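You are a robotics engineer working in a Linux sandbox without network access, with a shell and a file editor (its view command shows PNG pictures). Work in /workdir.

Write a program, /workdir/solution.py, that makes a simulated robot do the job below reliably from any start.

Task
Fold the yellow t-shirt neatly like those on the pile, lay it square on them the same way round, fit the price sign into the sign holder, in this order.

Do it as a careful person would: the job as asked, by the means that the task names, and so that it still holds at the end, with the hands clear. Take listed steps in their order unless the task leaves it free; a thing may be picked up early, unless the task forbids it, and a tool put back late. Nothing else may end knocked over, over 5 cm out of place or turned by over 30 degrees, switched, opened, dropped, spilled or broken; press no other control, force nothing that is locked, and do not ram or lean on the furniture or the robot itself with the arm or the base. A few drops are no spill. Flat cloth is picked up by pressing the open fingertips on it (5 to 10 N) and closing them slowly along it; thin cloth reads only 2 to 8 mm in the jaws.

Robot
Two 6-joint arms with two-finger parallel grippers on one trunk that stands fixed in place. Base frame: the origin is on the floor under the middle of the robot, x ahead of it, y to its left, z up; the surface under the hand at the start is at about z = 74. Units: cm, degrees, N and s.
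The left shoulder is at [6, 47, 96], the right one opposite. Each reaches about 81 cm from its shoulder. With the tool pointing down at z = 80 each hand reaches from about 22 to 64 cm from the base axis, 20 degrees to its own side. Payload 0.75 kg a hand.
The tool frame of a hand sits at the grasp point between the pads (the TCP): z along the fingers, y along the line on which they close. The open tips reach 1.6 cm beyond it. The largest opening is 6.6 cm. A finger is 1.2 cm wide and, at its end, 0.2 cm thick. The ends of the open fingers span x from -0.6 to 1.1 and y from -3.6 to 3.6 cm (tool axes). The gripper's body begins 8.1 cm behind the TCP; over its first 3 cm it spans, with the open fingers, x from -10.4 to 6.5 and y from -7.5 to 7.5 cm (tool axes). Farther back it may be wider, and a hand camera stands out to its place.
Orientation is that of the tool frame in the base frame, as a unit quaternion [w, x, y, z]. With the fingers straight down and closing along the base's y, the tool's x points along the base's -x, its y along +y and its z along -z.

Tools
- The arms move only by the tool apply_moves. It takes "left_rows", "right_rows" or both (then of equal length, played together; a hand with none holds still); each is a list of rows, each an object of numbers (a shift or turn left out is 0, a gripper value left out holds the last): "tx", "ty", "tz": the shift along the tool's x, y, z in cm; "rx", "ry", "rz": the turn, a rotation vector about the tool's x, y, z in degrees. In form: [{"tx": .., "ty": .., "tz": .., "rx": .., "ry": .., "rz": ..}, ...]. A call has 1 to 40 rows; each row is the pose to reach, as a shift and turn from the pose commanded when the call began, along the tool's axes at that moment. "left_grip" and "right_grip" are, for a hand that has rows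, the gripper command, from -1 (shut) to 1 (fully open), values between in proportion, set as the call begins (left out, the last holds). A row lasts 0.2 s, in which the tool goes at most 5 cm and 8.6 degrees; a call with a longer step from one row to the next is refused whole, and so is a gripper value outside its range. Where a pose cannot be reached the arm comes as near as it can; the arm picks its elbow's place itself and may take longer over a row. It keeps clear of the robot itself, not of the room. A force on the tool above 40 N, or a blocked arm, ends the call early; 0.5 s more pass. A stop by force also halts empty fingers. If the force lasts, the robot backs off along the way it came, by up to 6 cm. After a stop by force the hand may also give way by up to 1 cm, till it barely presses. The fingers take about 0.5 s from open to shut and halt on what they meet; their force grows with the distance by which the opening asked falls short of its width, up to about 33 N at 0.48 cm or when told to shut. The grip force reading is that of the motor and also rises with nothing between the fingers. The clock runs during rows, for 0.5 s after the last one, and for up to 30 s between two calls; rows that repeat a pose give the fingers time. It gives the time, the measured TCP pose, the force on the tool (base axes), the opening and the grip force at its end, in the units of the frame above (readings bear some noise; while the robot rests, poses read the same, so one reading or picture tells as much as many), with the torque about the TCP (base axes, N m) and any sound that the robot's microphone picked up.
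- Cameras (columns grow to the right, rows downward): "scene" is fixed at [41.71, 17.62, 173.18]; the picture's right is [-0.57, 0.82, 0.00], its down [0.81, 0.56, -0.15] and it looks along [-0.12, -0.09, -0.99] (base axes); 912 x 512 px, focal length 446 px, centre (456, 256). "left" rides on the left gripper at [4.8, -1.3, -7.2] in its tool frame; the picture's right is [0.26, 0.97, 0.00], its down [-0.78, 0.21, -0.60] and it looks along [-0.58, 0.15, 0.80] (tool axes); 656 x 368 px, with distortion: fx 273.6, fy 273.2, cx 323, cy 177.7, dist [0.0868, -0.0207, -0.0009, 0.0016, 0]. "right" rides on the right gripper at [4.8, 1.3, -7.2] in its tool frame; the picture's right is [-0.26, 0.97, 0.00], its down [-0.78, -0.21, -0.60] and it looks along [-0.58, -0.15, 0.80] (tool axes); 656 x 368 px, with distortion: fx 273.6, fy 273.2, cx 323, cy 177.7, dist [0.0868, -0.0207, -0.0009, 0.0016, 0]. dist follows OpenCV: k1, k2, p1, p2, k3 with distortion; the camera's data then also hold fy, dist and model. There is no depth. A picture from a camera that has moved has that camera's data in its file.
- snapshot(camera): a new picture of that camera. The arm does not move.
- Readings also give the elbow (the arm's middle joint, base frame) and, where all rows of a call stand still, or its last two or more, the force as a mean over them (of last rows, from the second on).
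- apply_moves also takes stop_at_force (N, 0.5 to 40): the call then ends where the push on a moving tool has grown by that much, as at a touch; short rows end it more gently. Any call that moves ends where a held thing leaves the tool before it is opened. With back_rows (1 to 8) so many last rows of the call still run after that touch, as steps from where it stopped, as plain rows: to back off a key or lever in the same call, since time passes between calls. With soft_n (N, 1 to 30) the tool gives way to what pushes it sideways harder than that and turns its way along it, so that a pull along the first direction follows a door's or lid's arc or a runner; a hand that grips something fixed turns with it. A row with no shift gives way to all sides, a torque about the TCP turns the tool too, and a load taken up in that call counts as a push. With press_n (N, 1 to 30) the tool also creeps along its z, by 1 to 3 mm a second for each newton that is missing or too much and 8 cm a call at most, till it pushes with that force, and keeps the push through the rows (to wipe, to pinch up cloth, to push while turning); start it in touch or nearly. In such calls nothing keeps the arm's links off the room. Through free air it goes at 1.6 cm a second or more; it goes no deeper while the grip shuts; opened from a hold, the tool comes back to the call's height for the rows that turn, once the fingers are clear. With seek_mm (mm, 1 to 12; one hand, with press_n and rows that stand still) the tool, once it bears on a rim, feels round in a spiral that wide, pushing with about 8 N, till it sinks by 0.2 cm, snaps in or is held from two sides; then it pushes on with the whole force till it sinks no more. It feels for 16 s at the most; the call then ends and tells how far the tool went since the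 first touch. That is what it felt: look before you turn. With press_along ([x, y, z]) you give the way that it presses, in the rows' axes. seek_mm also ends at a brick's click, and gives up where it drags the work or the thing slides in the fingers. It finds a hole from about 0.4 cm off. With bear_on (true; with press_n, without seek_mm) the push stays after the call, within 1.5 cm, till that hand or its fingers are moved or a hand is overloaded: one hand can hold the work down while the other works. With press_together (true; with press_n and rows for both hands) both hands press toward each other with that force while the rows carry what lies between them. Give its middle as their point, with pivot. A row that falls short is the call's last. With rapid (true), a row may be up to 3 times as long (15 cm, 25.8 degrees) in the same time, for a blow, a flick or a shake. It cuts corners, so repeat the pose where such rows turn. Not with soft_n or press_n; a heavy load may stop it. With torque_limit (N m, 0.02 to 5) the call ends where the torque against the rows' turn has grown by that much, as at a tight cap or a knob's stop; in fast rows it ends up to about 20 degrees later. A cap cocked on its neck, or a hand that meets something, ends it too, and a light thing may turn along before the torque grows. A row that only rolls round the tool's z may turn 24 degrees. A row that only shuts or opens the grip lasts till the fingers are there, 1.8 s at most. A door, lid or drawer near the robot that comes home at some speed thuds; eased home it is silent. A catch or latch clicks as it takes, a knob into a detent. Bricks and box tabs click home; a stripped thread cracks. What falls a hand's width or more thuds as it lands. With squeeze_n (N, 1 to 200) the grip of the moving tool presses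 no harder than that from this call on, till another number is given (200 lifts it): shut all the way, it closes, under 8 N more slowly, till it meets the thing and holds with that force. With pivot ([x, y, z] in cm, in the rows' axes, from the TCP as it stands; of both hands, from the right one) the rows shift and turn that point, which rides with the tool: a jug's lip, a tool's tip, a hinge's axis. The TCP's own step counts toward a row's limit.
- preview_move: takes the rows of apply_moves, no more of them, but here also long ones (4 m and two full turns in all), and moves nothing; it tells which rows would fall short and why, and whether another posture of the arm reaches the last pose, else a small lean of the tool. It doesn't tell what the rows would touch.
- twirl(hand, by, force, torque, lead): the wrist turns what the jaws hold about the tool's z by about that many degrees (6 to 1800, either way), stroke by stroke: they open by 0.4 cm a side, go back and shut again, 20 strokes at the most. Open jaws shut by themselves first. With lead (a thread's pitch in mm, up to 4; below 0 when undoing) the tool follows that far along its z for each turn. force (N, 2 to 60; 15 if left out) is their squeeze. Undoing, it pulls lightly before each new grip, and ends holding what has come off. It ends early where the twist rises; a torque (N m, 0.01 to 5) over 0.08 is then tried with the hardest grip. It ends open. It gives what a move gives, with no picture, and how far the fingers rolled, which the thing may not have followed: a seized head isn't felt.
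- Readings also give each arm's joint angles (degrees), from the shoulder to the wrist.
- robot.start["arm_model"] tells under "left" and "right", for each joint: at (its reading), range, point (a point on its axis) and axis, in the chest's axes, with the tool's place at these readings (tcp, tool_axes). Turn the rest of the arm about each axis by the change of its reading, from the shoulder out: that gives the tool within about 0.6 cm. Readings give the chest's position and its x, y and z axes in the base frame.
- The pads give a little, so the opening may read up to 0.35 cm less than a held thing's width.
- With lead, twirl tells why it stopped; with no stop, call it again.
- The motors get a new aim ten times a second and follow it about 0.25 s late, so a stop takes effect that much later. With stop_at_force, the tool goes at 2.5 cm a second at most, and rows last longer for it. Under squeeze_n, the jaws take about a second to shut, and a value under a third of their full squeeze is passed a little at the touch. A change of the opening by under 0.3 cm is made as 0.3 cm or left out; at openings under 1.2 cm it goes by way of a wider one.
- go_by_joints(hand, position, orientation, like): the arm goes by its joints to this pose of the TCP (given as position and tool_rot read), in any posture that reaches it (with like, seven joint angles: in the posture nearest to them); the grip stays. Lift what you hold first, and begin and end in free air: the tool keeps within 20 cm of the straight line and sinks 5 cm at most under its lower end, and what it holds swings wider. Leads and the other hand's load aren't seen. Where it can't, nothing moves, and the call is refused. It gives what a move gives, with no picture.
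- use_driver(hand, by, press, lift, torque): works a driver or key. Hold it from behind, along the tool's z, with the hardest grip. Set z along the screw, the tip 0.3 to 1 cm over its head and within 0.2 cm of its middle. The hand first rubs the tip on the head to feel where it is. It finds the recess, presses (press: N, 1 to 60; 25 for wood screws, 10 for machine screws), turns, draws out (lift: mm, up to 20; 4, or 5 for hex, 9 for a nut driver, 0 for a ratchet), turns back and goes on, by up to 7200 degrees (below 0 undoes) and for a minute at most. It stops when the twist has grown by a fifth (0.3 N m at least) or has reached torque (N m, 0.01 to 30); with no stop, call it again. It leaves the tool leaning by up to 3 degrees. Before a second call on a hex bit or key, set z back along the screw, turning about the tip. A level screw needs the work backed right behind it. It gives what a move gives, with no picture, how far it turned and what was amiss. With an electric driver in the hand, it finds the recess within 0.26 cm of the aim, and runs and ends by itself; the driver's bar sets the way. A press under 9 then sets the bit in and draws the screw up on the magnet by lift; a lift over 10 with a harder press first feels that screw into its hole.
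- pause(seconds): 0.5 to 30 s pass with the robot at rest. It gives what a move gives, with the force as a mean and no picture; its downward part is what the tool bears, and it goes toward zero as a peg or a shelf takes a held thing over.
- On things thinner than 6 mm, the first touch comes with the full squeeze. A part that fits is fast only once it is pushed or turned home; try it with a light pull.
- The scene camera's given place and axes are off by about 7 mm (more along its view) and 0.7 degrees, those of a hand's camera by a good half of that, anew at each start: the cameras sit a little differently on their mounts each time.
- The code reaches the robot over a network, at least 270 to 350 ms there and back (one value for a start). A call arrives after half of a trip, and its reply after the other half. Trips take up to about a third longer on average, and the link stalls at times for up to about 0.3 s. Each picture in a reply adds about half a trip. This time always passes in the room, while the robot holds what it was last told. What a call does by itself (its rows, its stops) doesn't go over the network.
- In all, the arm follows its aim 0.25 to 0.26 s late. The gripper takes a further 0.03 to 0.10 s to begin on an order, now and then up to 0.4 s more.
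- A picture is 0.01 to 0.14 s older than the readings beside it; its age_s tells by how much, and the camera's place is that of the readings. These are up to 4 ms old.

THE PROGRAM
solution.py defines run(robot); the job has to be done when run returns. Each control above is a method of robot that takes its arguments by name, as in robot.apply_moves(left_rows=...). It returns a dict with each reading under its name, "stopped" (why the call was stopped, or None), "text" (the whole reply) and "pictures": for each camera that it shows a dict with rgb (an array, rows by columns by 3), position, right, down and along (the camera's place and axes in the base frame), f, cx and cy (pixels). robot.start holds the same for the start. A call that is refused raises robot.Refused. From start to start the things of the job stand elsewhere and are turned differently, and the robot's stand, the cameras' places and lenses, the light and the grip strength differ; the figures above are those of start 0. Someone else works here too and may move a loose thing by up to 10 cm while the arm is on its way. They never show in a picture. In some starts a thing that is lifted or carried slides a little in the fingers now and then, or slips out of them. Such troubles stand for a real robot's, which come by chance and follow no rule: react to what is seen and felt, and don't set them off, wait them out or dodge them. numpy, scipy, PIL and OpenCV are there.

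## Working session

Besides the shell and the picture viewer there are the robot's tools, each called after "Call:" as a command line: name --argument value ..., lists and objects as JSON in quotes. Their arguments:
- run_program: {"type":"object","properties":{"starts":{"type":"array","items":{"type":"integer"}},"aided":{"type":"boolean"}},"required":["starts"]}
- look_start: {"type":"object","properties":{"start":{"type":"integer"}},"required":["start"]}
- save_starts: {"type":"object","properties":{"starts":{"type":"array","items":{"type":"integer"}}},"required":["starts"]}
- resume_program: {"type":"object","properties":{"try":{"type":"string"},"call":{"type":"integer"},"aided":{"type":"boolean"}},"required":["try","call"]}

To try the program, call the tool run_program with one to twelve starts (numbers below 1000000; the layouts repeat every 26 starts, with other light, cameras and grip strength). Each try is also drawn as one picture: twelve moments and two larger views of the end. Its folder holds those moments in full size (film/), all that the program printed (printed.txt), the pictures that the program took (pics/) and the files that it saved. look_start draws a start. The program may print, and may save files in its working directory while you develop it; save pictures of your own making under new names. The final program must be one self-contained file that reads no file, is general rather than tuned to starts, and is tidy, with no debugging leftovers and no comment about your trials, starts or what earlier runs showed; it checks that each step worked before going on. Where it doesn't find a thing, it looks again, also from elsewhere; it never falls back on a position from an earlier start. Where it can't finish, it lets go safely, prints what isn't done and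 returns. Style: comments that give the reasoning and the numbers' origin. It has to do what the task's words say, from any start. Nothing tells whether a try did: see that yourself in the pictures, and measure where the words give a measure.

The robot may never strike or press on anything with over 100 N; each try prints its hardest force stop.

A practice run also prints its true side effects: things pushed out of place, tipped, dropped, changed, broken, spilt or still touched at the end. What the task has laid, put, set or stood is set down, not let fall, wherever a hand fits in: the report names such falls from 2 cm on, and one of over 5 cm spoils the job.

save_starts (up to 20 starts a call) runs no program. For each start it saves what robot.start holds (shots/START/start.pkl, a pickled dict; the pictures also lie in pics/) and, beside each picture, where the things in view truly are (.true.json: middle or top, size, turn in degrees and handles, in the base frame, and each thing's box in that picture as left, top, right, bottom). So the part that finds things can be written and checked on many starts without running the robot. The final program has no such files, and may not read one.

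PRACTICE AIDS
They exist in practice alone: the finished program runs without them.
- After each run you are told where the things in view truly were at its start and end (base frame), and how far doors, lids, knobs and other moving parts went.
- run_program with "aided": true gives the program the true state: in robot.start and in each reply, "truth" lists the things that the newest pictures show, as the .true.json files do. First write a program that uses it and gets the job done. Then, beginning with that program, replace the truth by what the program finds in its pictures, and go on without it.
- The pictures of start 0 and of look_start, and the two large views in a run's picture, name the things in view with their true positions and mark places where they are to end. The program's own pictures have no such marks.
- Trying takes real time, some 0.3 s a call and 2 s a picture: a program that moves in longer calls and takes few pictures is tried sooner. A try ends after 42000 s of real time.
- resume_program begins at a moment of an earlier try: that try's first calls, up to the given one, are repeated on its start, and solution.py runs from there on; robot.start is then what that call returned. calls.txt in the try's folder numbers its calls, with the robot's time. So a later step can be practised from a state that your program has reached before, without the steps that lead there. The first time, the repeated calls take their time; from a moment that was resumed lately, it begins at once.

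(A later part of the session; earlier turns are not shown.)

```bash
cd /workdir && cat src/p2.py
```

```text
# ---------------------------------------------------------------- arms

UPPER_ARM, FOREARM, HAND = 30.59, 30.0, 20.0      # from the robot's arm model


def aim(heading, tilt=0.0):
    """The tool pointing down, then tipped toward the heading; its jaws close level, across it."""
    z = way(heading) * np.sin(np.radians(tilt)) - UP * np.cos(np.radians(tilt))
    y = way(heading + 90)
    return Rot.from_matrix(np.stack([np.cross(y, z), y, z], 1))


def bearing(hand, point):
    return heading_of(point - SHOULDER[hand])


def distance(hand, points):
    return np.linalg.norm((points - SHOULDER[hand])[..., :2], axis=-1)


def reach(z, tilt=None):
    """How far from its shoulder a hand gets at height z, with that tilt or else with the best.

    The shoulder's stop leaves the elbow 30.23 out and at z = 100.65 at the lowest.
    """
    if tilt is None:
        return 30.23 + np.sqrt(np.maximum((FOREARM + HAND) ** 2 - (z - 100.65) ** 2, 0))
    t = np.radians(tilt)
    return 30.23 + HAND * np.sin(t) + np.sqrt(np.maximum(FOREARM ** 2 - (z + HAND * np.cos(t) - 100.65) ** 2, 0))


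def forearm(hand, point, turn):
    """For a pose of the tool: the reach to spare (cm) and the direction of the forearm."""
    wrist = point - HAND * turn.apply(UP) - SHOULDER[hand]
    out, span = np.hypot(*wrist[:2]), np.linalg.norm(wrist)
    rise = np.arctan2(wrist[2], out)
    straight = UPPER_ARM + FOREARM
    spare = straight - span if rise > np.radians(8.75) else FOREARM - np.hypot(out - 30.23, wrist[2] - 4.65)
    span = min(span, straight - 0.01)
    rise += np.arccos((UPPER_ARM ** 2 + span ** 2 - FOREARM ** 2) / (2 * UPPER_ARM * span))
    return spare, unit(wrist - UPPER_ARM * (unit(at(wrist, 0)) * np.cos(rise) + UP * np.sin(rise)))


def posture(hand, point, turn):
    """The reach to spare (cm) and the bend of the wrist (degrees, below 0 if bent upward)."""
    spare, direction = forearm(hand, point, turn)
    along = turn.apply(UP)
    bend = np.degrees(np.arccos(np.clip(direction @ along, -1, 1)))
    return spare, np.copysign(bend, np.cross(direction, along) @ way(bearing(hand, point) + 90))


def swung(pose, pivot, axis, angle):
    turn = Rot.from_rotvec(axis * angle, degrees=True)
    return pivot + turn.apply(pose[0] - pivot), turn * pose[1]


def rolled(hand, pose, angle):
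    """The pose after a turn of the forearm about its length."""
    return swung(pose, pose[0] - HAND * pose[1].apply(UP), forearm(hand, *pose)[1], angle)


def true_pose(hand, read, errors):
    """Where a tool is that is read at a pose, given the errors (waist, forearm, x, y) of its arm."""
    point, turn = swung(rolled(hand, read, errors[1]), SHOULDER[hand], UP, errors[0])
    return point + at(errors[2:], 0), turn


def read_pose(hand, true, errors):
    return rolled(hand, swung((true[0] - at(errors[2:], 0), true[1]), SHOULDER[hand], UP, -errors[0]), -errors[1])


def leaned(hand, point, turn, spare=1.2, wish=0.0):
    """The pose, with the tool tipped away from the shoulder enough to reach the point, and on
    to the lean wished for, as long as the wrist stays bent: a straight one may roll the forearm over."""
    axis = way(bearing(hand, point) - 90)
    for lean in np.arange(0, 125, 1.5):
        option = Rot.from_rotvec(axis * lean, degrees=True) * turn
        room, bend = posture(hand, point, option)
        if bend < 15 or (bend < 114 and room >= spare and lean >= wish):     # the wrist's stop is at 126
            break
    return point, option


def radial(hand, point, tilt=0.0, twist=0.0):
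    """The easiest pose at a point: the tool in the arm's own plane, twisted about its length."""
    return leaned(hand, point, aim(bearing(hand, point) + twist), wish=tilt)


def carrying(hand, point, tilt=0.0, twist=0.0):
    """A pose for carrying cloth, aimed higher by the sag of the arm: 2 cm when it is stretched."""
    out = distance(hand, point)
    point = point + UP * 2 * ramp(out, 50, 78)
    point = point - way(bearing(hand, point)) * max(out - reach(point[2]) + 1, 0)
    return radial(hand, point, tilt, np.clip(twist, -160, 160))


def touching(point, heading, tilt):
    """The pose in which both fingertips rest on a surface at that point."""
    turn = aim(heading, tilt)
    return point - TIP * turn.apply(UP) + UP * 0.5 * np.sin(np.radians(tilt)), turn


def level(hand, point, heading, least=0.0):
    """Heading and tilt for fingertips resting at a point, as near as can be to the heading wished
    for or its opposite. Beyond 50 degrees of tilt the hand's camera would touch the surface."""
    outward, options = bearing(hand, point), []
    for heading in np.linspace(nearest_turn(heading, outward), outward, 9):
        for tilt in np.arange(least, 48, 2.5):
            spare, bend = posture(hand, *touching(point, heading, tilt))
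            if spare >= 1 and abs(bend) > 12:
                return heading, tilt
            options.append((spare, heading, tilt))
    return max(options)[1:]


def between(hand, a, b, share):
    """A pose on the way from a to b. Lean and twist are blended as seen from the arm's plane,
    for a nearly straight wrist that has to lean sideways makes the forearm roll over."""
    def parts(point, turn):
        own = Rot.from_euler("z", -bearing(hand, point), degrees=True) * turn * aim(0).inv()
        x, y, z = own.apply(UP)
        lean = vec(-y, x, 0) * np.arccos(np.clip(z, -1, 1)) / max(np.hypot(x, y), 1e-9)
        return lean + UP * (Rot.from_rotvec(lean).inv() * own).as_rotvec()[2]

    point = a[0] + (b[0] - a[0]) * share
    mixed = parts(*a) * (1 - share) + parts(*b) * share
    return point, (Rot.from_euler("z", bearing(hand, point), degrees=True) * Rot.from_rotvec(at(mixed, 0))
                   * Rot.from_rotvec(UP * mixed[2]) * aim(0))


class Arms:
    """Moves the hands through poses (point, rotation) given in the base frame."""

    def __init__(self, robot):
        self.robot, self.reply = robot, robot.start
        self.errors = {hand: np.zeros(4) for hand in HANDS}
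        self.aimed = {hand: self.pose(hand) for hand in HANDS}

    def reading(self, hand):
        w, x, y, z = self.reply[hand + "_tool_rot"]
        return np.array(self.reply[hand + "_position"], float), Rot.from_quat([x, y, z, w])

    def pose(self, hand):
        return true_pose(hand, self.reading(hand), self.errors[hand])

    def told(self, hand, pose):
        return read_pose(hand, pose, self.errors[hand])

    def set_errors(self, hand, errors):
        self.aimed[hand] = true_pose(hand, self.told(hand, self.aimed[hand]), errors)
        self.errors[hand] = errors

    def tip(self, hand):
        point, turn = self.pose(hand)
        return point + TIP * turn.apply(UP)

    def lag(self, hand):
        """Where the hand is, less where it is told to be: the soft joints trail and sag."""
        return self.pose(hand)[0] - self.aimed[hand][0]

    def opening(self, hand):
        return self.reply[hand + "_opening"]

    def play(self, rows, jaws=None, **options):
        """One row for each pose, jaws being openings in cm. True if all rows ran to their end."""
        for first in range(0, len(next(iter(rows.values()))), 40):
            call = {hand + "_grip": float(np.clip(width / 3.3 - 1, -1, 1)) for hand, width in (jaws or {}).items()}
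            for hand, poses in rows.items():
                origin, axes = self.told(hand, self.aimed[hand])
                steps = [[*axes.inv().apply(point - origin), *(axes.inv() * turn).as_rotvec(degrees=True)]
                         for point, turn in (self.told(hand, pose) for pose in poses[first:first + 40])]
                call[hand + "_rows"] = [dict(zip(("tx", "ty", "tz", "rx", "ry", "rz"), np.round(step, 3).tolist()))
                                        for step in steps]
            self.reply = self.robot.apply_moves(**call, **options)
            cut = bool(self.reply["stopped"]) or "out of reach" in self.reply["text"]
            for hand, poses in rows.items():
                self.aimed[hand] = poses[first:first + 40][-1]
            self.note(rows)  #DEV
            for hand in rows:
                if cut or "press_n" in options or "soft_n" in options:
                    self.aimed[hand] = self.pose(hand)
            if cut:
                return False
        return True

    def cut_up(self, routes, step, keep_in_reach):
        rows = {hand: [] for hand in routes}
        last = dict(self.aimed)
        for goals in zip(*routes.values()):
            goals = dict(zip(routes, goals))
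            # A row may turn by 8.6 degrees at most.
            count = max(max(np.linalg.norm(point - last[hand][0]) / step,
                            np.degrees((last[hand][1].inv() * turn).magnitude()) / 7.5)
                        for hand, (point, turn) in goals.items())
            count = max(1, int(np.ceil(count - 1e-6)))
            for hand, goal in goals.items():
                for i in range(1, count):
                    pose = between(hand, last[hand], goal, i / count)
                    short = keep_in_reach and posture(hand, *pose)[0] < 0.8
                    rows[hand].append(leaned(hand, *pose, spare=0.8) if short else pose)
                rows[hand].append(goal)
            last.update(goals)
        return rows

    def move(self, routes, jaws=None, step=4.5, hold=0, stops=0, **options):
        """Take each hand along its list of poses, in rows of that step, then hold for some rows.

        A call ends at a row that falls short, so the rest is sent again. After a stop that is
        done only so many times, at half the speed.
        """
        routes = self.cut_up(routes, step, True)
        for attempt in range(5):
            rows = self.cut_up(routes, step, False)
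            if self.play({hand: poses + poses[-1:] * hold for hand, poses in rows.items()}, jaws, **options):
                return True
            misses = sum(np.linalg.norm([point - self.pose(hand)[0] for point, _ in poses], axis=1)
                         for hand, poses in routes.items())
            rest = misses.argmin() + 2
            if self.reply["stopped"]:
                stops, step = stops - 1, step / 2
            if stops < 0 or rest >= len(misses):
                break
            routes = {hand: poses[rest:] for hand, poses in routes.items()}
            for hand, poses in routes.items():
                if attempt and f"{hand} hand out of reach" in self.reply["text"] and poses[0][0][2] > 87:
                    self.jump(hand, poses[0])
        return False

    def go(self, hand, *poses, jaws=None, **options):
        return self.move({hand: poses}, None if jaws is None else {hand: jaws}, **options)

    def settle(self, hand, pose, tries=3, **options):
        """Go to a pose, then aim past it by as much as the hand trails."""
        self.go(hand, pose, **options)
        for _ in range(tries):
            miss = pose[0] - self.pose(hand)[0]
            if np.linalg.norm(miss) < 0.15:
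                break
            self.go(hand, (self.aimed[hand][0] + 0.8 * miss, pose[1]), hold=1)

    def touch_down(self, poses, jaws):
        """Bring the open fingertips from above to where they just touch, at these poses."""
        self.move({hand: [leaned(hand, point + UP * height, turn, 0.6) for height in (7, 2.4)]
                   for hand, (point, turn) in poses.items()}, jaws)
        self.move({hand: [(point - at(self.lag(hand), -0.3), turn)] for hand, (point, turn) in poses.items()}, step=0.8)

    def lift(self, hands, height, **options):
        return self.move({hand: [leaned(hand, self.aimed[hand][0] + UP * height, self.aimed[hand][1])] for hand in hands}, **options)

    def set_jaws(self, jaws, **options):
        return self.play({hand: [self.aimed[hand]] for hand in jaws}, jaws, **options)

    def pressing(self, hand, force):
        """The options for a call that presses straight down."""
        return {"press_n": force, "press_along": self.aimed[hand][1].inv().apply(-UP).tolist()}

    def press(self, hand, force):
        """Press straight down, till the hand sinks no more."""
        for _ in range(3):
            before = self.pose(hand)[0][2]
            self.play({hand: [self.aimed[hand]] * 5}, **self.pressing(hand, force))
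            if before - self.pose(hand)[0][2] < 0.9:
                return

    def jump(self, hand, pose):
        """Go by the joints, elbow up and forearm unrolled; this also frees a locked, straight arm."""
        point, turn = self.told(hand, pose)
        x, y, z, w = turn.as_quat().tolist()
        waist = bearing(hand, pose[0]) * (1 if hand == "right" else -1)
        try:
            self.reply = self.robot.go_by_joints(hand=hand, position=point.tolist(), orientation=[w, x, y, z],
                                                 like=[float(waist), 0, 0, 90, 0, float(posture(hand, *pose)[1]), 0])
        except self.robot.Refused:
            self.play(self.cut_up(self.cut_up({hand: [pose]}, 4.5, True), 4.5, False))
            return
        self.aimed[hand] = self.pose(hand) if self.reply["stopped"] else pose
        self.note([hand])  #DEV

    def park(self, hands=HANDS):
        """Lift the hands and swing them out to the sides, out of the scene camera's view."""
        lifts = {hand: [leaned(hand, at(self.aimed[hand][0], max(self.aimed[hand][0][2], 96)), self.aimed[hand][1])]
                 for hand in hands if self.pose(hand)[0][2] < 95}
        if lifts:
            self.move(lifts)
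        for hand in hands:
            pose = radial(hand, SHOULDER[hand] + way(30 if hand == "left" else -30) * 30 + UP * 14)
            if np.linalg.norm(self.pose(hand)[0] - pose[0]) > 5:
                self.jump(hand, pose)
```

```bash
cd /workdir && cat src/p3.py
```

```text
# ---------------------------------------------------------------- pictures

class Camera:
    """The camera of a picture, shifted and turned from where the picture says it is."""

    def __init__(self, picture, shift=np.zeros(3), turn=Rot.identity()):
        self.position = np.array(picture["position"], float) + shift
        self.axes = turn.apply([picture["right"], picture["down"], picture["along"]])
        self.focal = vec(picture["f"], picture.get("fy", picture["f"]))
        self.centre = vec(picture["cx"], picture["cy"])
        self.dist = picture.get("dist")

    def project(self, points):
        own = (points - self.position) @ self.axes.T
        xy = own[..., :2] / np.maximum(own[..., 2:], 1e-3)
        if self.dist is not None:
            k1, k2, p1, p2, k3 = self.dist
            x, y = xy[..., 0], xy[..., 1]
            r2 = np.minimum(x * x + y * y, 3.0)       # the model folds back beyond the picture
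            radial = 1 + k1 * r2 + k2 * r2 ** 2 + k3 * r2 ** 3
            xy = np.stack([x * radial + 2 * p1 * x * y + p2 * (r2 + 2 * x * x),
                           y * radial + p1 * (r2 + 2 * y * y) + 2 * p2 * x * y], -1)
        return xy * self.focal + self.centre


class View(Camera):
    """A picture, sorted into the colours of the job."""

    def __init__(self, picture, shift=np.zeros(3), turn=Rot.identity()):
        super().__init__(picture, shift, turn)
        # Colour ratios are taken relative to the green table's, which cancels the camera's
        # colour cast and most of the shadows.
        rgb = cv2.GaussianBlur(picture["rgb"].astype(np.float32), (0, 0), 0.7)
        r, g, b = np.moveaxis(np.log(rgb + 4), -1, 0)
        ratios = np.stack([r - g, b - g, g], -1)
        greenish = (r - g < -0.1) & (b - g < -0.05) & (rgb[..., 1] > 50)
        table_colour = np.median(ratios[greenish], axis=0) if greenish.mean() > 0.02 else vec(-0.19, -0.25, 4.8)
        red, blue, light = np.moveaxis(ratios - table_colour, -1, 0).astype(np.float32)
        # Clusters as (red, blue): table (0, 0), cloth (0.4, -0.4), holder (0.7, -0.05), sign and
        # robot (0.3, 0.2), the print's mountain (0.1, 0.6) and sun (1.05, -0.15).
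        neutral = ramp(blue + 0.5 * red, 0.08, 0.26) * ramp(red, 0.60, 0.45) * ramp(blue - red, 0.45, 0.30)
        self.maps = {
            "table": ramp(red, 0.26, 0.10) * ramp(red, -0.26, -0.16) * ramp(blue, 0.20, 0.10),
            "cloth": ramp(red, 0.12, 0.30) * ramp(blue + 1.3 * np.maximum(red - 0.42, 0), -0.05, -0.25),
            "holder": ramp(red, 0.25, 0.55) * ramp(blue, -0.32, -0.20) * ramp(light, -0.05, -0.25),
            "grey": neutral * ramp(light, 0.25, 0.05),
            "sign": ramp(red, 0.06, 0.24) * ramp(red, 0.60, 0.45) * ramp(blue, -0.15, -0.02) * ramp(light, -0.1, -0.4),
            "mountain": ramp(blue, 0.35, 0.50) * ramp(light, -1.0, -0.8),
            "sun": ramp(red, 0.75, 0.90) * ramp(light, -0.65, -0.50),
            "light": light,
        }

    def sample(self, colour, points):
        """How much the picture shows of a colour at these points; NaN where they are out of view."""
        uv = self.project(points)
        return ndimage.map_coordinates(self.maps[colour], [uv[..., 1], uv[..., 0]], order=1, cval=np.nan)

    def sees(self, points):
        return ~np.isnan(self.sample("table", points))


class Chart:
    """A grid over the ground that the arms can reach, to see pictures as from straight above."""
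    STEP = 0.25
    POINTS = np.stack(np.meshgrid(np.arange(15, 95, STEP), np.arange(-50, 75, STEP), 0.0, indexing="ij"), -1)[:, :, 0]

    @classmethod
    def of(cls, view, colour, z):
        return view.sample(colour, cls.POINTS + UP * z)

    @classmethod
    def cells(cls, points):
        cells = np.round((points - cls.POINTS[0, 0])[..., :2] / cls.STEP).astype(np.int32)
        return np.clip(cells, 0, np.array(cls.POINTS.shape[:2], np.int32) - 1)

    @classmethod
    def read(cls, chart, points):
        return chart[tuple(np.moveaxis(cls.cells(points), -1, 0))]

    @classmethod
    def blobs(cls, mask, least):
        """The connected parts of at least that area (cm2), each as its points, largest first."""
        labels, count = ndimage.label(mask)
        sizes = np.bincount(labels.ravel(), minlength=count + 1) * cls.STEP ** 2
        return [cls.POINTS[labels == k] for k in np.argsort(-sizes) if k and sizes[k] >= least]


class Outline:
    """The edge of an upright prism, to be matched against the edge of a colour in a picture.

    corners run counter-clockwise in the thing's own frame. A side that faces the camera ends in
    the picture at the thing's foot, any other at its top.
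    """

    def __init__(self, colour, corners, foot, top, closed=True, spacing=0.5):
        corners = np.array(corners, float)
        points, normals = [], []
        for a, b in list(zip(corners, np.roll(corners, -1, 0)))[:None if closed else -1]:
            count = max(1, round(np.linalg.norm(b - a) / spacing))
            points += [[*(a + (b - a) * (i + 0.5) / count), 0] for i in range(count)]
            normals += [unit(vec(b[1] - a[1], a[0] - b[0], 0))] * count
        self.colour, self.foot, self.top = colour, foot, top
        self.corners, self.points, self.normals = np.pad(corners, ((0, 0), (0, 1))), np.array(points), np.array(normals)

    def edge(self, view, place):
        """Points along the edge as the camera sees it, and the outward directions there."""
        points = place.to_base(self.points)
        normals = place.to_base(self.normals) - place.origin
        points[:, 2] = np.where(np.sum((view.position - points) * normals, -1) > 0, self.foot, self.top)
        return points, normals

    def contrast(self, view, place, band):
        """Per edge point, the colour's share just inside minus just outside; NaN if unseen."""
        points, normals = self.edge(view, place)
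        steps = np.array([-1, -0.6, -0.2, 0.2, 0.6, 1])[:, None, None] * band
        shares = view.sample(self.colour, points + normals * steps)
        return shares[:3].mean(0) - shares[3:].mean(0)

    def match(self, view, place, band):
        """The share of the edge that is in view, and its mean contrast there."""
        contrast = self.contrast(view, place, band)
        seen = ~np.isnan(contrast)
        return seen.mean(), contrast[seen].mean() if seen.any() else 0.0


class Block(Outline):
    """The outline of a small box, whose upright edges are a large part of what is seen."""

    def edge(self, view, place):
        rays = np.vstack([place.to_base(self.corners + UP * z) for z in (self.foot, self.top)]) - view.position
        level = view.position + rays * (self.top - view.position[2]) / rays[:, 2:]
        hull = level[cv2.convexHull(level[:, :2].astype(np.float32), returnPoints=False).ravel()]
        sides = np.roll(hull, -1, 0) - hull
        lengths = np.linalg.norm(sides, axis=1)
        along = (np.arange(len(self.points)) + 0.5) / len(self.points) * lengths.sum()
        side = np.searchsorted(np.cumsum(lengths), along)
        ahead = sides[side] / lengths[side, None]
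        return hull[side] + ahead * (along - (np.cumsum(lengths) - lengths)[side])[:, None], np.cross(ahead, UP)


def descend(cost, start, steps):
    start = np.array(start, float)
    simplex = np.vstack([start, start + np.diag(steps)])
    return minimize(cost, start, method="Nelder-Mead",
                    options={"initial_simplex": simplex, "xatol": 0.01, "fatol": 0.01})


def fit(view, outlines, guesses, bands):
    """The place, near one of the guesses, where the outlines match best; bands narrow in turn."""
    def cost(x, band):
        return -sum(np.nansum(outline.contrast(view, Place(x, x[2]), band)) for outline in outlines)

    size = np.linalg.norm(outlines[0].points, axis=1).mean()
    found = sorted(([*guess.origin[:2], guess.heading] for guess in guesses), key=lambda x: cost(x, bands[0]))[:4]
    for band in bands:
        fits = [descend(lambda x: cost(x, band), x, [band, band, np.degrees(band / size)]) for x in found]
        found = [min(fits, key=lambda result: result.fun).x]
    return Place(found[0], found[0][2])


def box(long, wide):
    return [(-long / 2, -wide / 2), (long / 2, -wide / 2), (long / 2, wide / 2), (-long / 2, wide / 2)]


def mirrored(right_half):
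    return right_half + [(ahead, -left) for ahead, left in right_half[::-1]]


def print_outlines(neck, z):
    """The sun and the blue mountain on the chest, for a shirt with its neck points that far ahead."""
    sun = [(neck - 12 + 1.5 * np.cos(a), -2.35 + 1.5 * np.sin(a)) for a in np.arange(12) * np.pi / 6]
    mountain = [(neck - 17.2, 0.3), (neck - 15.3, -0.6), (neck - 13, 1.0), (neck - 13, 2.4), (neck - 17.2, 5.2)]
    return [Outline("sun", sun, z, z), Outline("mountain", mountain, z, z)]


# A folded shirt from above, about the middle of its box, collar ahead.
FOLDED = mirrored([(-11, -4), (-10.3, -8.4), (0, -8.9), (8.8, -9), (9.6, -6.9), (11, -5.1), (9.9, -2)])
PILE_LOOK = [Outline("cloth", FOLDED, TABLE + 1, PILE_TOP - 0.3), *print_outlines(11, PILE_TOP)]
PACKET_LOOK = print_outlines(11, STACK_TOP)
# The spread shirt's lower half, about the middle of its hem.
FLAT_LOOK = [Outline("cloth", [(20, 15.5), (0, 15.5), (0, -15.5), (20, -15.5)], TABLE, TABLE + 0.4, closed=False)]
# The print of the doubled shirt on the pile, about the middle of its fold.
DOUBLED_LOOK = print_outlines(NECK, PILE_TOP + 1)
HOLDER_LOOK = [Block("holder", box(HOLDER_LONG, HOLDER_WIDE), TABLE + 0.5, HOLDER_TOP, spacing=0.25)]
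# The lower half of the standing sign mirrors the table's green.
SIGN_LOOK = [Block("sign", box(SIGN_WIDE, SIGN_THICK), TABLE + SIGN_HIGH / 2, TABLE + SIGN_HIGH, spacing=0.2)]
SEATED_SIGN_LOOK = [Block("sign", box(SIGN_WIDE, SIGN_THICK), SLOT_FLOOR + SIGN_HIGH - 1, SLOT_FLOOR + SIGN_HIGH, spacing=0.2)]
FALLEN_SIGN_LOOK = [Block("sign", box(SIGN_WIDE, SIGN_HIGH), TABLE + SIGN_THICK / 2, TABLE + SIGN_THICK, spacing=0.3)]


def fingertip_offset(view, empty, tip, along):
    """Where a picture shows the shut fingers' tip, less where it is read; None if it is hidden.

    The fingers are the grey wedge that the picture without hands doesn't show.
    """
    ray = tip - view.position
    place = Place(tip, heading_of(along - ray * along[2] / ray[2]))
    steps = np.arange(-6, 6, 0.1)
    own = np.stack(np.meshgrid(steps, steps, tip[2], indexing="ij"), -1)[:, :, 0]
    points = place.to_base(own)
    labels, count = ndimage.label(ndimage.binary_opening(view.sample("grey", points) - empty.sample("grey", points) > 0.4))
    if not count:
        return None
    wedge = own[labels == np.bincount(labels.ravel())[1:].argmax() + 1]
    back = wedge[:, 0].max() - wedge[:, 0]
    end = wedge[back < 0.25].mean(0)
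    # The wedge widens by 0.9 cm for each cm; the gripper's body, if it hides the tip, is blunt.
    widths = [np.ptp(wedge[back < depth, 1]) for depth in (0.55, 1.55)]
    if widths[0] > 1.3 or not 0.8 < widths[1] < 3 or not view.sees(place(end[0] + 1, end[1], tip[2])[None])[0]:
        return None
    return place(end[0] + 0.3, end[1]) - place.origin


def fit_errors(picture, sightings):
    """The errors of the scene camera (shift, turn) and of both arms, from sightings of fingertips.

    A sighting is (hand, pose as read, the tip's pixel). An arm's waist and forearm are read
    wrongly by angles that cancel at the tip when the tool points down, 64 cm from the waist's
    axis and 20 cm from the forearm's; with a straight wrist the tip is up to 3 cm off.
    """
    def misfit(x):
        camera = Camera(picture, x[:3], Rot.from_rotvec(x[3:6], degrees=True))
        errors = dict(zip(HANDS, x[6:].reshape(2, 4)))
        terms = [x[:6] / vec(0.6, 0.6, 1.0, 0.6, 0.6, 0.6)]
        for waist, roll, dx, dy in errors.values():
            terms.append([waist / 1.3, (roll + 3.2 * waist) / 0.6, dx / 0.3, dy / 0.3])
        for hand, read, pixel in sightings:
            point, turn = true_pose(hand, read, errors[hand])
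            tip = point + TIP * turn.apply(UP)
            off = (camera.project(tip) - pixel) / camera.focal * (camera.position - tip)[2] / 0.15
            terms.append(off / (1 + off @ off / 9) ** 0.25)       # a stray sighting counts less
        return np.concatenate(terms)

    x = least_squares(misfit, np.zeros(14)).x
    return (x[:3], Rot.from_rotvec(x[3:6], degrees=True)), dict(zip(HANDS, x[6:].reshape(2, 4)))


# ---------------------------------------------------------------- finding things

def table_top(view, z=TABLE):
    """The part of the chart at height z that has the table behind it."""
    green = Chart.blobs(Chart.of(view, "table", z) > 0.5, 30)
    mask = np.zeros(Chart.POINTS.shape[:2], np.uint8)
    if green:
        cells = Chart.cells(np.vstack([part for part in green if len(part) > len(green[0]) / 8]))
        cv2.fillConvexPoly(mask, cv2.convexHull(cells[:, ::-1].copy()), 1)
    return mask > 0


def best_small_thing(view, looks, blobs, band):
    """Fit each look to each blob. Gives the place that stands out best, or None."""
    found = []
    for blob in blobs:
        for look in looks:
            place = fit(view, look, [Place(blob.mean(0), heading) for heading in range(0, 180, 15)], (2 * band, band))
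            seen, contrast = look[0].match(view, place, 2 * band)
            points, normals = look[0].edge(view, place)
            on_table = np.nanmean(view.sample("table", points + normals)) if seen else 0
            if seen > 0.7 and contrast > 0.48 and on_table > 0.4:
                found.append((contrast + 0.3 * on_table, len(found), place))
    return max(found)[2] if found else None


def find_holder(view):
    brown = ndimage.binary_opening(Chart.of(view, "holder", HOLDER_TOP) > 0.5) & table_top(view, HOLDER_TOP)
    brown &= distance("right", Chart.POINTS) < 85
    blobs = [blob for blob in Chart.blobs(brown, 8) if len(blob) * Chart.STEP ** 2 < 70]
    found = best_small_thing(view, [HOLDER_LOOK], blobs, 0.4)
    return found and Place(found.origin, nearest_turn(found.heading, 90))


def fit_closely(view, near, *looks):
    """A small thing near that place in a hand camera's picture: its place and the look that fits
    it best, or twice None. Its size there tells how far behind its given place the camera is."""
    found = []
    for look in looks:
        turns = range(-30, 46, 15) if look is FALLEN_SIGN_LOOK else [0]
        guesses = [Place(near(ahead, left), near.heading + turn)
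                   for ahead, left, turn in combinations(range(-2, 3), np.arange(-2, 2.1, 0.5), turns)]
        for back in np.arange(-1, 3.1, 0.5):
            moved = copy.copy(view)
            moved.position = view.position - back * view.axes[2]
            place = fit(moved, look, guesses, (0.6, 0.3, 0.15))
            seen, contrast = look[0].match(moved, place, 0.3)
            if seen > 0.5 and contrast > 0.28:
                found.append((contrast, len(found), place, look))
    log('CLOSE', [(round(float(f[0]), 2), f[1], f[2], looks.index(f[3])) for f in sorted(found)[-1:]])  #DEV
    return max(found)[2:] if found else (None, None)


def top_edge(view, lying):
    """The fallen sign's place, headed to its top edge: its pale text lies nearer to that."""
    own = combinations(*[np.arange(-2.1, 2.11, 0.05)] * 2, [TABLE + SIGN_THICK])
    light = np.nan_to_num(view.sample("light", lying.to_base(own)), nan=-9)
    text = own[light > (np.median(light) + np.percentile(light, 98)) / 2].mean(0)
    log('TEXT', lying, text)  #DEV
    return Place(lying.origin, lying.heading + nearest_turn(0, heading_of(text), 90))


def find_sign(view, holder):
    """The place of the sign, standing or fallen; None if it isn't seen."""
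    dark = (Chart.of(view, "sign", TABLE + 4) > 0.5) & ndimage.binary_erosion(table_top(view, TABLE + 4), iterations=2)
    dark &= (holder.outside(Chart.POINTS, HOLDER_LONG, HOLDER_WIDE) > 0) & (distance("right", Chart.POINTS) < 85)
    blobs = [blob for blob in Chart.blobs(ndimage.binary_opening(dark), 2.5) if len(blob) * Chart.STEP ** 2 < 45]
    found = best_small_thing(view, [SIGN_LOOK, FALLEN_SIGN_LOOK], blobs, 0.35)
    return found and Place(found.origin, nearest_turn(found.heading, holder.heading))


def find_pile(view, near=None):
    """The pile's place, collar ahead: anywhere, or within 12 cm of where it was."""
    cloth = ndimage.binary_fill_holes(Chart.of(view, "cloth", PILE_TOP) > 0.5)
    spots = Chart.POINTS[::8, ::8][ndimage.binary_dilation(cloth, iterations=16)[::8, ::8]]
    headings = range(-180, 180, 12) if near is None else near.heading + np.arange(-36, 37, 12)
    suns = [blob.mean(0) for blob in Chart.blobs(Chart.of(view, "sun", PILE_TOP) > 0.5, 2) if len(blob) < 300]
    guesses = [Place(sun + way(heading) + 2.35 * way(heading + 90), heading) for sun in suns for heading in headings]
    guesses += [Place(spot, heading) for spot in spots for heading in headings if abs(wrap(heading)) < 50]
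    guesses = [guess for guess in guesses if near is None or np.linalg.norm(guess.origin - near.origin) < 12]
    if not guesses:
        return None
    place = fit(view, PILE_LOOK, guesses, (2, 1, 0.5))
    seen, contrast = PILE_LOOK[0].match(view, place, 1)
    log('   FIND PILE', place, seen, contrast)  #DEV
    return place if seen > 0.3 and contrast > 0.4 else None


class Likeness:
    """How the pile with the shirt on it looked at a known place, to find it again after a push."""
    POINTS = combinations(np.arange(-15, 15.1, 0.5), np.arange(-13, 13.1, 0.5), [STACK_TOP - 0.5])

    def __init__(self, view, place):
        self.colours = self.read(view, place)

    def read(self, view, place):
        return np.array([view.sample(colour, place.to_base(self.POINTS)) for colour in ("cloth", "sun", "mountain")])

    def misfit(self, view, x):
        errors = np.sum((self.read(view, Place(x, x[2])) - self.colours) ** 2 * vec(1, 3, 3)[:, None], 0)
        return 1.0 if np.isnan(errors).mean() > 0.65 else np.nanmean(errors)

    def find(self, view, near):
        guesses = ([*guess.origin[:2], guess.heading] for guess in around(near, 12, 18))
        best = min((descend(lambda x: self.misfit(view, x), x, (1, 1, 4))
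                    for x in sorted(guesses, key=lambda x: self.misfit(view, x))[:4]), key=lambda result: result.fun)
        log('   LIKENESS', best.x, best.fun)  #DEV
        return Place(best.x, best.x[2]) if best.fun < 0.12 else None


def around(place, spread, turn):
    """Places within that many cm and degrees of a place."""
    steps = np.arange(-spread, spread + 0.1, 2)
    return [Place(place(ahead, left), place.heading + angle)
            for ahead in steps for left in steps for angle in np.arange(-turn, turn + 0.1, 6)]


def loose_cloth(view, pile):
    """The points of the table that the loose shirt covers in the picture, or None."""
    cloth = ndimage.binary_opening(ndimage.binary_fill_holes(Chart.of(view, "cloth", TABLE) > 0.5), iterations=2)
    hidden = np.zeros(cloth.shape, np.uint8)
    corners = np.pad(box(PILE_LONG + 2, PILE_WIDE + 2), ((0, 0), (0, 1)))
    rays = np.vstack([pile.to_base(corners + UP * z) for z in (TABLE, PILE_TOP)]) - view.position
    shadow = view.position + rays * (TABLE - view.position[2]) / rays[:, 2:]
    cv2.fillConvexPoly(hidden, cv2.convexHull(Chart.cells(shadow)[:, ::-1].copy()), 1)
    blobs = Chart.blobs(cloth & (hidden == 0) & table_top(view), 25)
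    return blobs[0] if blobs else None


def sleeve_ends(cloth, skew=0.0):
    """The right and the left sleeve's end: the two points of the cloth that lie farthest apart.

    With a skew, the right one is the outermost in a direction turned by that angle.
    """
    hull = cloth[cv2.convexHull(cloth[:, :2].astype(np.float32), returnPoints=False).ravel()]
    gaps = np.linalg.norm(hull[:, None] - hull, axis=-1)
    right, left = sorted(hull[list(np.unravel_index(gaps.argmax(), gaps.shape))], key=lambda end: end[1])
    return hull[(hull @ way(heading_of(right - left) + skew)).argmax()], left


def whole_in_view(view, cloth):
    return all(view.sees(cloth + way(heading) * 1.5 + UP * TABLE).all() for heading in (0, 90, 180, 270))


def blob_near(view, colour, z, point, radius):
    """The largest patch of a colour whose middle is near a point, or None."""
    blobs = Chart.blobs(Chart.of(view, colour, z) > 0.5, 2)
    return next((blob for blob in blobs if np.linalg.norm(blob.mean(0) - at(point, 0)) < radius), None)


def find_flat(view, guess):
    """The middle of the line for the cross fold, if the shirt lies spread out about there."""
    hem = fit(view, FLAT_LOOK, around(Place(guess(-HALF), guess.heading), 8, 18), (2, 1, 0.5))
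    seen, contrast = FLAT_LOOK[0].match(view, hem, 1)
    mountain = blob_near(view, "mountain", TABLE + 1, hem(27, 2.5), 7)
    covered = 1 - np.mean(view.sample("table", hem.to_base(combinations((8, 16, 24, 27), range(-10, 11, 5), [TABLE]))) > 0.5)
    log('FLAT', guess, hem, seen, contrast, covered, None if mountain is None else np.percentile(hem.to_own(mountain)[:, :2], [5, 50], axis=0).ravel())  #DEV
    if seen < 0.5 or contrast < 0.4 or covered < 0.9:
        return None
    if mountain is None:
        # The shoulders, which were not held up, may lie flopped over the print. A shirt that is
        # rolled up hides it too, but is short and lies askew.
        line = Place(hem(HALF), hem.heading)
        return line if guess.to_own(line.origin)[0] < 5.5 and guess.gap(line)[1] < 14 else None
    # The mountain's foot is 25.5 cm from the hem, unless the hem is tucked under.
    tucked = 25.5 - np.percentile(hem.to_own(mountain)[:, 0], 5)
    return Place(hem(HALF - tucked * (tucked > 1.5)), hem.heading)


def find_doubled(view, guess):
    """The middle of the fold, if the shirt lies doubled about there."""
    chest = fit(view, DOUBLED_LOOK, around(guess, 4, 12), (2, 1, 0.5))
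    # The fold lies about half as askew as the print.
    heading = guess.heading + 0.6 * (chest.heading - guess.heading)
    fold = Place(chest(NECK - 14) - way(heading) * (NECK - 14), heading)
    seen, contrast = DOUBLED_LOOK[1].match(view, chest, 1)
    log('DOUBLED', guess, fold, guess.to_own(fold.origin)[:2], chest.heading - guess.heading, seen, contrast)  #DEV
    return fold if seen > 0.5 and contrast > 0.3 and guess.gap(fold)[0] < 4 else None


def find_collar(view, near, z):
    """The middle of the neck, near that place, or None. The collar's seam shows as a dark line:
    part of an ellipse, whose lowest point is 6.8 cm from the neck."""
    angles = np.radians(np.arange(-68, 41, 3))
    lines = np.array([np.stack([2.7 - (9.5 + out) * np.cos(angles), (6.7 + out) * np.sin(angles), np.full(len(angles), z)], -1)
                      for out in (-0.45, 0, 0.45)])

    def darkness(place):
        inner, seam, outer = view.sample("light", place.to_base(lines))
        return np.nan_to_num(np.clip(np.minimum(inner, outer) - seam, -0.04, 0.08)).mean()

    neck = max((Place(near(*shift), near.heading) for shift in combinations(*[np.arange(-3, 3.1, 0.2)] * 2)), key=darkness)
    log('COLLAR', near.to_own(neck.origin)[:2], round(darkness(neck), 3))  #DEV
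    return neck if darkness(neck) > 0.03 else None


def packet_is_neat(view, pile):
    """Whether the print is on top as on the pile, and no cloth juts out beyond the pile's box."""
    chest = fit(view, PACKET_LOOK, around(pile, 4, 12), (2, 1, 0.5))
    seen, contrast = PACKET_LOOK[1].match(view, chest, 1)
    cloth = blob_near(view, "cloth", PILE_TOP + 1, pile.origin, 10)
    if cloth is None or seen < 0.5 or contrast < 0.25:
        return False
    juts = np.percentile(pile.outside(cloth, PILE_LONG, PILE_WIDE), 99.7)
    log('PACKET', pile.to_own(chest.origin)[:2], chest.heading - pile.heading, contrast, juts)  #DEV
    return pile.near(chest, 3.5, 15) and abs(pile.to_own(chest.origin)[1]) < 2.5 and juts < 2.5
```

```bash
cd /workdir && cat src/p6.py src/dev.py
```

```text
    # ------------------------------------------------------------ the sign

    def sign_grip(self, place):
        """The tool's turn for a sign at that place: in its plane, tipped just enough for the holder."""
        holder = self.room.holder
        tilt = next((tilt for tilt in range(0, 45, 5) if posture("right", holder(0, 0, 85), aim(holder.heading, tilt))[0] > 1), 45)
        return aim(place.heading, tilt)

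    def close_view(self, place):
        """The right hand's view of a place, from where its open fingers frame it."""
        turn = self.sign_grip(place)
        point, turn = leaned("right", at(place.origin, 84.5) + 2 * unit(at(turn.apply([1, 0, 0]), 0)), turn, 0.5)
        if np.linalg.norm(self.arms.pose("right")[0] - point) > 25:
            self.arms.go("right", leaned("right", at(point, 95), turn))
        self.arms.go("right", leaned("right", point + UP * 3, turn), jaws=6.6)
        self.arms.settle("right", (point, turn), tries=2, step=2, hold=1)
        return self.hand_view("right")

    def straddle(self, place, top):
        """Bring the open fingers down on both sides of an upright sign, 2.2 cm below its top.
        False if they meet something on the way."""
        arms, turn = self.arms, self.sign_grip(place)
        arms.settle("right", (place(0, 0, top + 4), turn), step=2, jaws=5)
        for z in (top + 1.5, top - 0.6, top - 0.6):
            miss = place(0, 0, z) - arms.pose("right")[0]
            if not arms.go("right", (arms.aimed["right"][0] + 0.9 * miss, turn), step=1, hold=1, stop_at_force=18):
                return False
        return np.linalg.norm(place(0, 0, top - 0.6) - arms.pose("right")[0]) < 1

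    def shut_on_sign(self):
        self.arms.set_jaws({"right": 0})
        self.taken_at["right"] = self.arms.pose("right")

    def holds_sign(self, width=SIGN_THICK):
        return abs(self.arms.opening("right") - width) < 0.45

    def find_sign_again(self):
        room = self.room
        room.sign = self.find("sign", lambda view: find_sign(view, room.holder), room.sign.origin, room.holder(-10), room.holder(10))
        log('SIGN', room.sign)  #DEV

    def pick_sign(self):
        """Take the sign by its top. Gives its place, and the grip: its foot and turn in the tool's frame."""
        arms, room = self.arms, self.room
        for _ in range(8):
            view = self.close_view(room.sign)
            sign, look = fit_closely(view, room.sign, SIGN_LOOK, FALLEN_SIGN_LOOK)
            if look is FALLEN_SIGN_LOOK:
                self.stand_sign_up(top_edge(view, sign))
            elif look is SIGN_LOOK:
                sign = Place(sign.origin, nearest_turn(sign.heading, room.holder.heading))
                if self.straddle(sign, TABLE + SIGN_HIGH):
                    self.shut_on_sign()
                    point, turn = arms.pose("right")
                    upright = aim(heading_of(turn.apply([0, 1, 0])) - 90)
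                    foot = sign(0, 0, TABLE) - point
                    foot -= upright.apply([0, 1, 0]) * (foot @ upright.apply([0, 1, 0]))     # the jaws centre it
                    if self.holds_sign():
                        # Just clear of the holder, so that it can't fall far.
                        arms.go("right", (arms.aimed["right"][0] + UP * 4.5, turn), step=2.5)
                    if self.holds_sign():
                        return sign, (turn.inv().apply(foot), turn.inv() * upright)
                self.release(["right"], 6.6)
            self.find_sign_again()
        raise Trouble("the sign cannot be picked up")

    def stand_sign_up(self, lying):
        """Take the fallen sign across its width, and stand it aside with the hand tipped the other
        way. Where the arm has no room for that, the sign is laid there with its top toward the arm."""
        arms, room = self.arms, self.room
        goal, options = room.sign_aside(), []
        for tilt, roll in combinations(range(-30, 51, 5), (0, 180)):
            point, turn = touching(lying(1, 0, TABLE + 0.1), lying.heading + 180, tilt)
            point = point + UP * max(TABLE + 0.1 - point[2] + TIP * np.cos(np.radians(tilt)), 0)
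            pick = (point, turn * Rot.from_euler("z", roll, degrees=True))
            foot, ease = lying(-SIGN_HIGH / 2, 0, TABLE + SIGN_THICK / 2) - point, room.ease(pick)
            for upright, yaw in combinations((0, 1), range(0, 360, 20)) if ease > 0 else ():
                change = Rot.from_euler("z", yaw, degrees=True) * Rot.from_rotvec(-90 * upright * lying.left, degrees=True)
                put = (goal(0, 0, TABLE + SIGN_THICK / 2 * (1 - upright)) - change.apply(foot), change * pick[1])
                spare, askew = min(ease, room.ease(put)), abs(wrap(lying.heading + yaw + 180 - bearing("right", goal.origin)))
                if spare > 0:
                    options.append((min(spare, 1.5) + (3 if upright else -askew / 30) - change.magnitude() / 5, len(options), pick, put))
        if not options:
            raise Trouble("the fallen sign lies out of reach")
        pick, put = max(options)[2:]
        log('STAND UP', pick[0], pick[1].apply(UP), put[0], put[1].apply(UP))  #DEV
        arms.touch_down({"right": pick}, {"right": 6.6})
        self.shut_on_sign()
        # If the jaws tip the sign onto its side, the same move still brings its top up.
        if self.holds_sign(SIGN_WIDE) or self.holds_sign():
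            arms.go("right", *[leaned("right", at(point, 84), turn, 0.5) for point, turn in (pick, put)], step=3)
            self.set_down(put)
            room.sign = goal
        else:
            self.release(["right"], 6.6)

    def set_down(self, pose):
        """Lower the sign till it rests on the table, with the hand in this pose, and let go."""
        arms = self.arms
        arms.settle("right", (pose[0] + UP * 0.8, pose[1]), tries=1, step=1.5)
        arms.play({"right": [arms.aimed["right"]] * 5}, **arms.pressing("right", 3))
        self.release(["right"], 6.6)

    @staticmethod
    def sign_pose(place, z, grip, lean=Rot.identity()):
        """The tool's pose that puts the held sign's foot at that place and height."""
        foot, upright = grip
        turn = lean * aim(place.heading) * upright.inv()
        return at(place.origin, z) - turn.apply(foot), turn

    def stand_sign(self, place, grip):
        """Stand the held sign on the table, and see that it stays."""
        self.arms.go("right", self.sign_pose(place, HOLDER_TOP + 2, grip), step=3)
        if self.holds_sign():
            self.set_down(self.sign_pose(place, TABLE, grip))
        self.room.sign = place
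        self.find_sign_again()

    def insert_sign(self, slot, grip):
        """Lead the sign into the slot by one corner, which finds it from half a slot's width off.
        True if it has sunk to the slot's floor."""
        arms = self.arms

        def pose(ahead, left, z, lean):
            lean = Rot.from_rotvec(-lean * (10 * slot.left + 7 * slot.ahead), degrees=True)
            return self.sign_pose(Place(slot(ahead, left), slot.heading), z, grip, lean)

        arms.settle("right", pose(0.5, -0.6, HOLDER_TOP + 1.3, 1), tries=2, step=3)
        if not self.holds_sign():
            return False
        arms.play({"right": [arms.aimed["right"]] * 8}, **arms.pressing("right", 4))
        for ahead, left, lean in ((0.5, 0.7, 1), (-0.3, 0.4, 1), (0, 0, 0)):
            point, turn = pose(ahead, left, 0, lean)
            arms.go("right", (at(point, arms.aimed["right"][0][2]), turn), step=0.2, hold=4, **arms.pressing("right", 4))
        arms.play({"right": [arms.aimed["right"]] * 5}, **arms.pressing("right", 8))
        point, turn = arms.pose("right")
        log('FOOT', point + turn.apply(grip[0]))  #DEV
        seated = self.holds_sign() and (point + turn.apply(grip[0]))[2] < (SLOT_FLOOR + HOLDER_TOP) / 2
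        # The soft arm has been bent against the slot's side, and would spring back on letting go.
        arms.play({"right": [arms.aimed["right"]] * 8}, soft_n=1)
        return seated

    def sign_is_upright(self, slot):
        """Look at the sign in its holder, and right it if it leans in the slot's play.
        False if it isn't there."""
        for _ in range(4):
            view = self.close_view(slot)
            slot, top = fit_closely(view, slot, HOLDER_LOOK)[0] or slot, fit_closely(view, slot, SEATED_SIGN_LOOK)[0]
            log('SEATED', top and slot.to_own(top.origin))  #DEV
            if top is None:
                return False
            if abs(slot.to_own(top.origin)[1]) < 0.48:
                return True
            if self.straddle(slot, SLOT_FLOOR + SIGN_HIGH):
                self.arms.set_jaws({"right": SIGN_THICK + 0.2})
            self.release(["right"], 6.6)
        raise Trouble("the sign leans in its holder")

    def fit_sign(self):
        arms, room = self.arms, self.room
        self.find_sign_again()
        # After a miss the aim is varied by what the look at the holder may be off.
        for ahead, left in ((0, 0), (0, 0), (0.5, 0.3), (-0.5, -0.3), (0.5, -0.4), (-0.5, 0.4)):
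            slot = fit_closely(self.close_view(room.holder), room.holder, HOLDER_LOOK)[0] or room.holder
            sign, grip = self.pick_sign()
            if self.insert_sign(Place(slot(ahead, left), slot.heading), grip):
                self.release(["right"], 6.6)
                if self.sign_is_upright(slot):
                    room.sign = slot
                    return
                self.find_sign_again()
            else:
                arms.lift(["right"], 4, step=2)
                self.stand_sign(sign, grip)
        raise Trouble("the sign does not go into the slot")

    # ------------------------------------------------------------ the whole

    def attempt(self, what, step):
        """Carry out a step and clear the hands. If it fails, say what is not done, and why."""
        try:
            step()
        except (Trouble, self.robot.Refused) as trouble:
            print(f"Not done: {what}; {trouble}.")
            log('TROUBLE', trouble)  #DEV
            return False
        finally:
            self.let_go()
        return True


def run(robot):
    job = Job(robot)
    if job.attempt("any part of the job", job.survey):
        # The pile goes back to its place, and the sign into its holder, even if the fold fails.
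        done = [job.attempt("folding the t-shirt onto the pile", job.fold_shirt),
                job.attempt("pushing the pile back", job.push_pile),
                job.attempt("fitting the price sign", job.fit_sign),
                # The sign may have stood in the way of a push.
                job.attempt("leaving the pile in its place", job.return_pile)]
        if all(done):
            print("Done: the t-shirt lies folded on the pile, and the price sign is in its holder.")

import time, pickle, sys
_F=open('log.txt','w'); _T0=time.time(); _N=[0]
def log(*a): print(*[np.round(x,2) if isinstance(x,(np.ndarray,float)) else x for x in a],file=_F,flush=True)
Place.__repr__=lambda s:'(%.1f %.1f h%.1f)'%(s.origin[0],s.origin[1],s.heading)
def _note(s,hands):
    L=s.reply; f=sys._getframe(1)
    while isinstance(f.f_locals.get('self'),Arms) and f.f_code.co_name not in('park',): f=f.f_back
    extra=[l[:150] for l in L['text'].split('\n') if l and not l.startswith(('clock','left_','right_','chest','stops so far')) and 'joints allow' not in l]
    log(f"[{_N[0]} {f.f_code.co_name} t={L['clock']} w={time.time()-_T0:.0f}]",' | '.join(f"{h[0]} {np.round(L[h+'_position'],1)} e{np.round(s.lag(h),1)} F{np.round(L[h+'_ft_force']).astype(int)} o{L[h+'_opening']} g{L[h+'_grip_force']} q{np.round(L[h+'_joint angles'][3:]).astype(int)}" for h in hands),extra or '')
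Arms.note=_note
def balls(q): return np.array([(0,0,.8,q[0]),(0,0,-2,q[1]),(0,0,-5,q[2])]+[(0,y,-q[3],q[4]) for y in np.linspace(-q[5],q[5],5)]+[(-q[6],y,-q[7],q[8]) for y in(-1,1)]+[(-5,0,-11,q[9]),(q[10],0,-q[11],q[12])]+[(0,0,-z,q[13]) for z in(13,16,19,22)])
BS=[balls([.8,1.5,2.2,9.5,2,5.5,8.2,8.5,2.5,2,4.5,9,2,3.]),balls([0.8,1.2,2.1,8.4,1.5,5.1,8.4,11.,1.2,1.9,4.2,9.,1.7,4.9])]
def gap(a,b):
    return min((np.linalg.norm((a[0]+a[1].apply(B[:,:3]))[:,None]-(b[0]+b[1].apply(B[:,:3])),axis=-1)-B[:,3][:,None]-B[:,3]).min() for B in BS)
_play=Arms.play
def play(self,rows,*a,**k):
    for h,p in rows.items():
        m=min(posture(h,*q)[0] for q in p)
        if m<0: log('   REACH',_N[0]+1,h,round(m,1))
    n=len(next(iter(rows.values()))); g=[gap(*[rows[h][i] if h in rows else self.aimed[h] for h in HANDS]) for i in range(0,n,2)]
    if min(g)<1: log('   GAP',_N[0]+1,round(min(g),1),int(np.argmin(g))*2,n)
    return _play(self,rows,*a,**k)
Arms.play=play
TRUTH={}
class Spy:
    def __init__(s,r): s.r=r; s.start=r.start; s.Refused=r.Refused; s.keep(r.start); s.saved=[]; s.last=r.start
    def keep(s,res):
        T={}
        for t in res.get('truth') or []: T.setdefault(t['name'],[]).append(t)
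        TRUTH.update(T); return T
    def __getattr__(s,k):
        def f(**a):
            res=getattr(s.r,k)(**a); _N[0]+=1
            if 'left_position' in res: s.last=res
            if k=='snapshot':
                T=s.keep(res); s.saved.append({'n':_N[0],'camera':a['camera'],'truth':T,**{q:v for q,v in s.last.items() if q not in('pictures','truth','text')}}); pickle.dump(s.saved,open('snaps.pkl','wb'))
                log('  snap',_N[0],a['camera'],*([('own',t['own_corners'],t['neck'],t['top_z']) for t in T.get('yellow t-shirt',[])] if a['camera']=='scene' else [(t['centre'],t['yaw'],t['tilt']) for t in T.get('price sign',[])]),*[(t['centre'][:2],t['yaw']+90) for t in T.get('folded yellow t-shirt',[])])
            return res
        return f
_run=run
def run(robot):
    try: main(Spy(robot))
    except Exception as e:
        import traceback; log(traceback.format_exc()); print('EXC',repr(e)[:200])
def cheat(self,spots,cloth):
    t=TRUTH.get('yellow t-shirt')
    if t:
        o=np.array(t[0]['own_corners'])*vec(1,1,0); log('TIPS %.1f %.1f'%(np.linalg.norm(spots['right']-o[2]),np.linalg.norm(spots['left']-o[3])))
    return spots
Job.cheat=cheat
def rel(P):
    t=TRUTH.get('yellow t-shirt')
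    if not t: return
    t=t[0]; c=P.to_own(np.array(t['corners']))[:,:2]; c=c[np.argsort(np.arctan2(c[:,1],c[:,0]))]
    log('   REL',P.to_own(np.array(t['own_corners']+[t['neck']]))[:,:2].ravel().round(1).tolist(),c.ravel().round(1).tolist(),t['top_z'])
def state(j,tag,P=None):
    v=next(j.views()); log('STATE',tag,TRUTH.get('yellow t-shirt',[0])[0])
    if P: rel(P)
    return v
```

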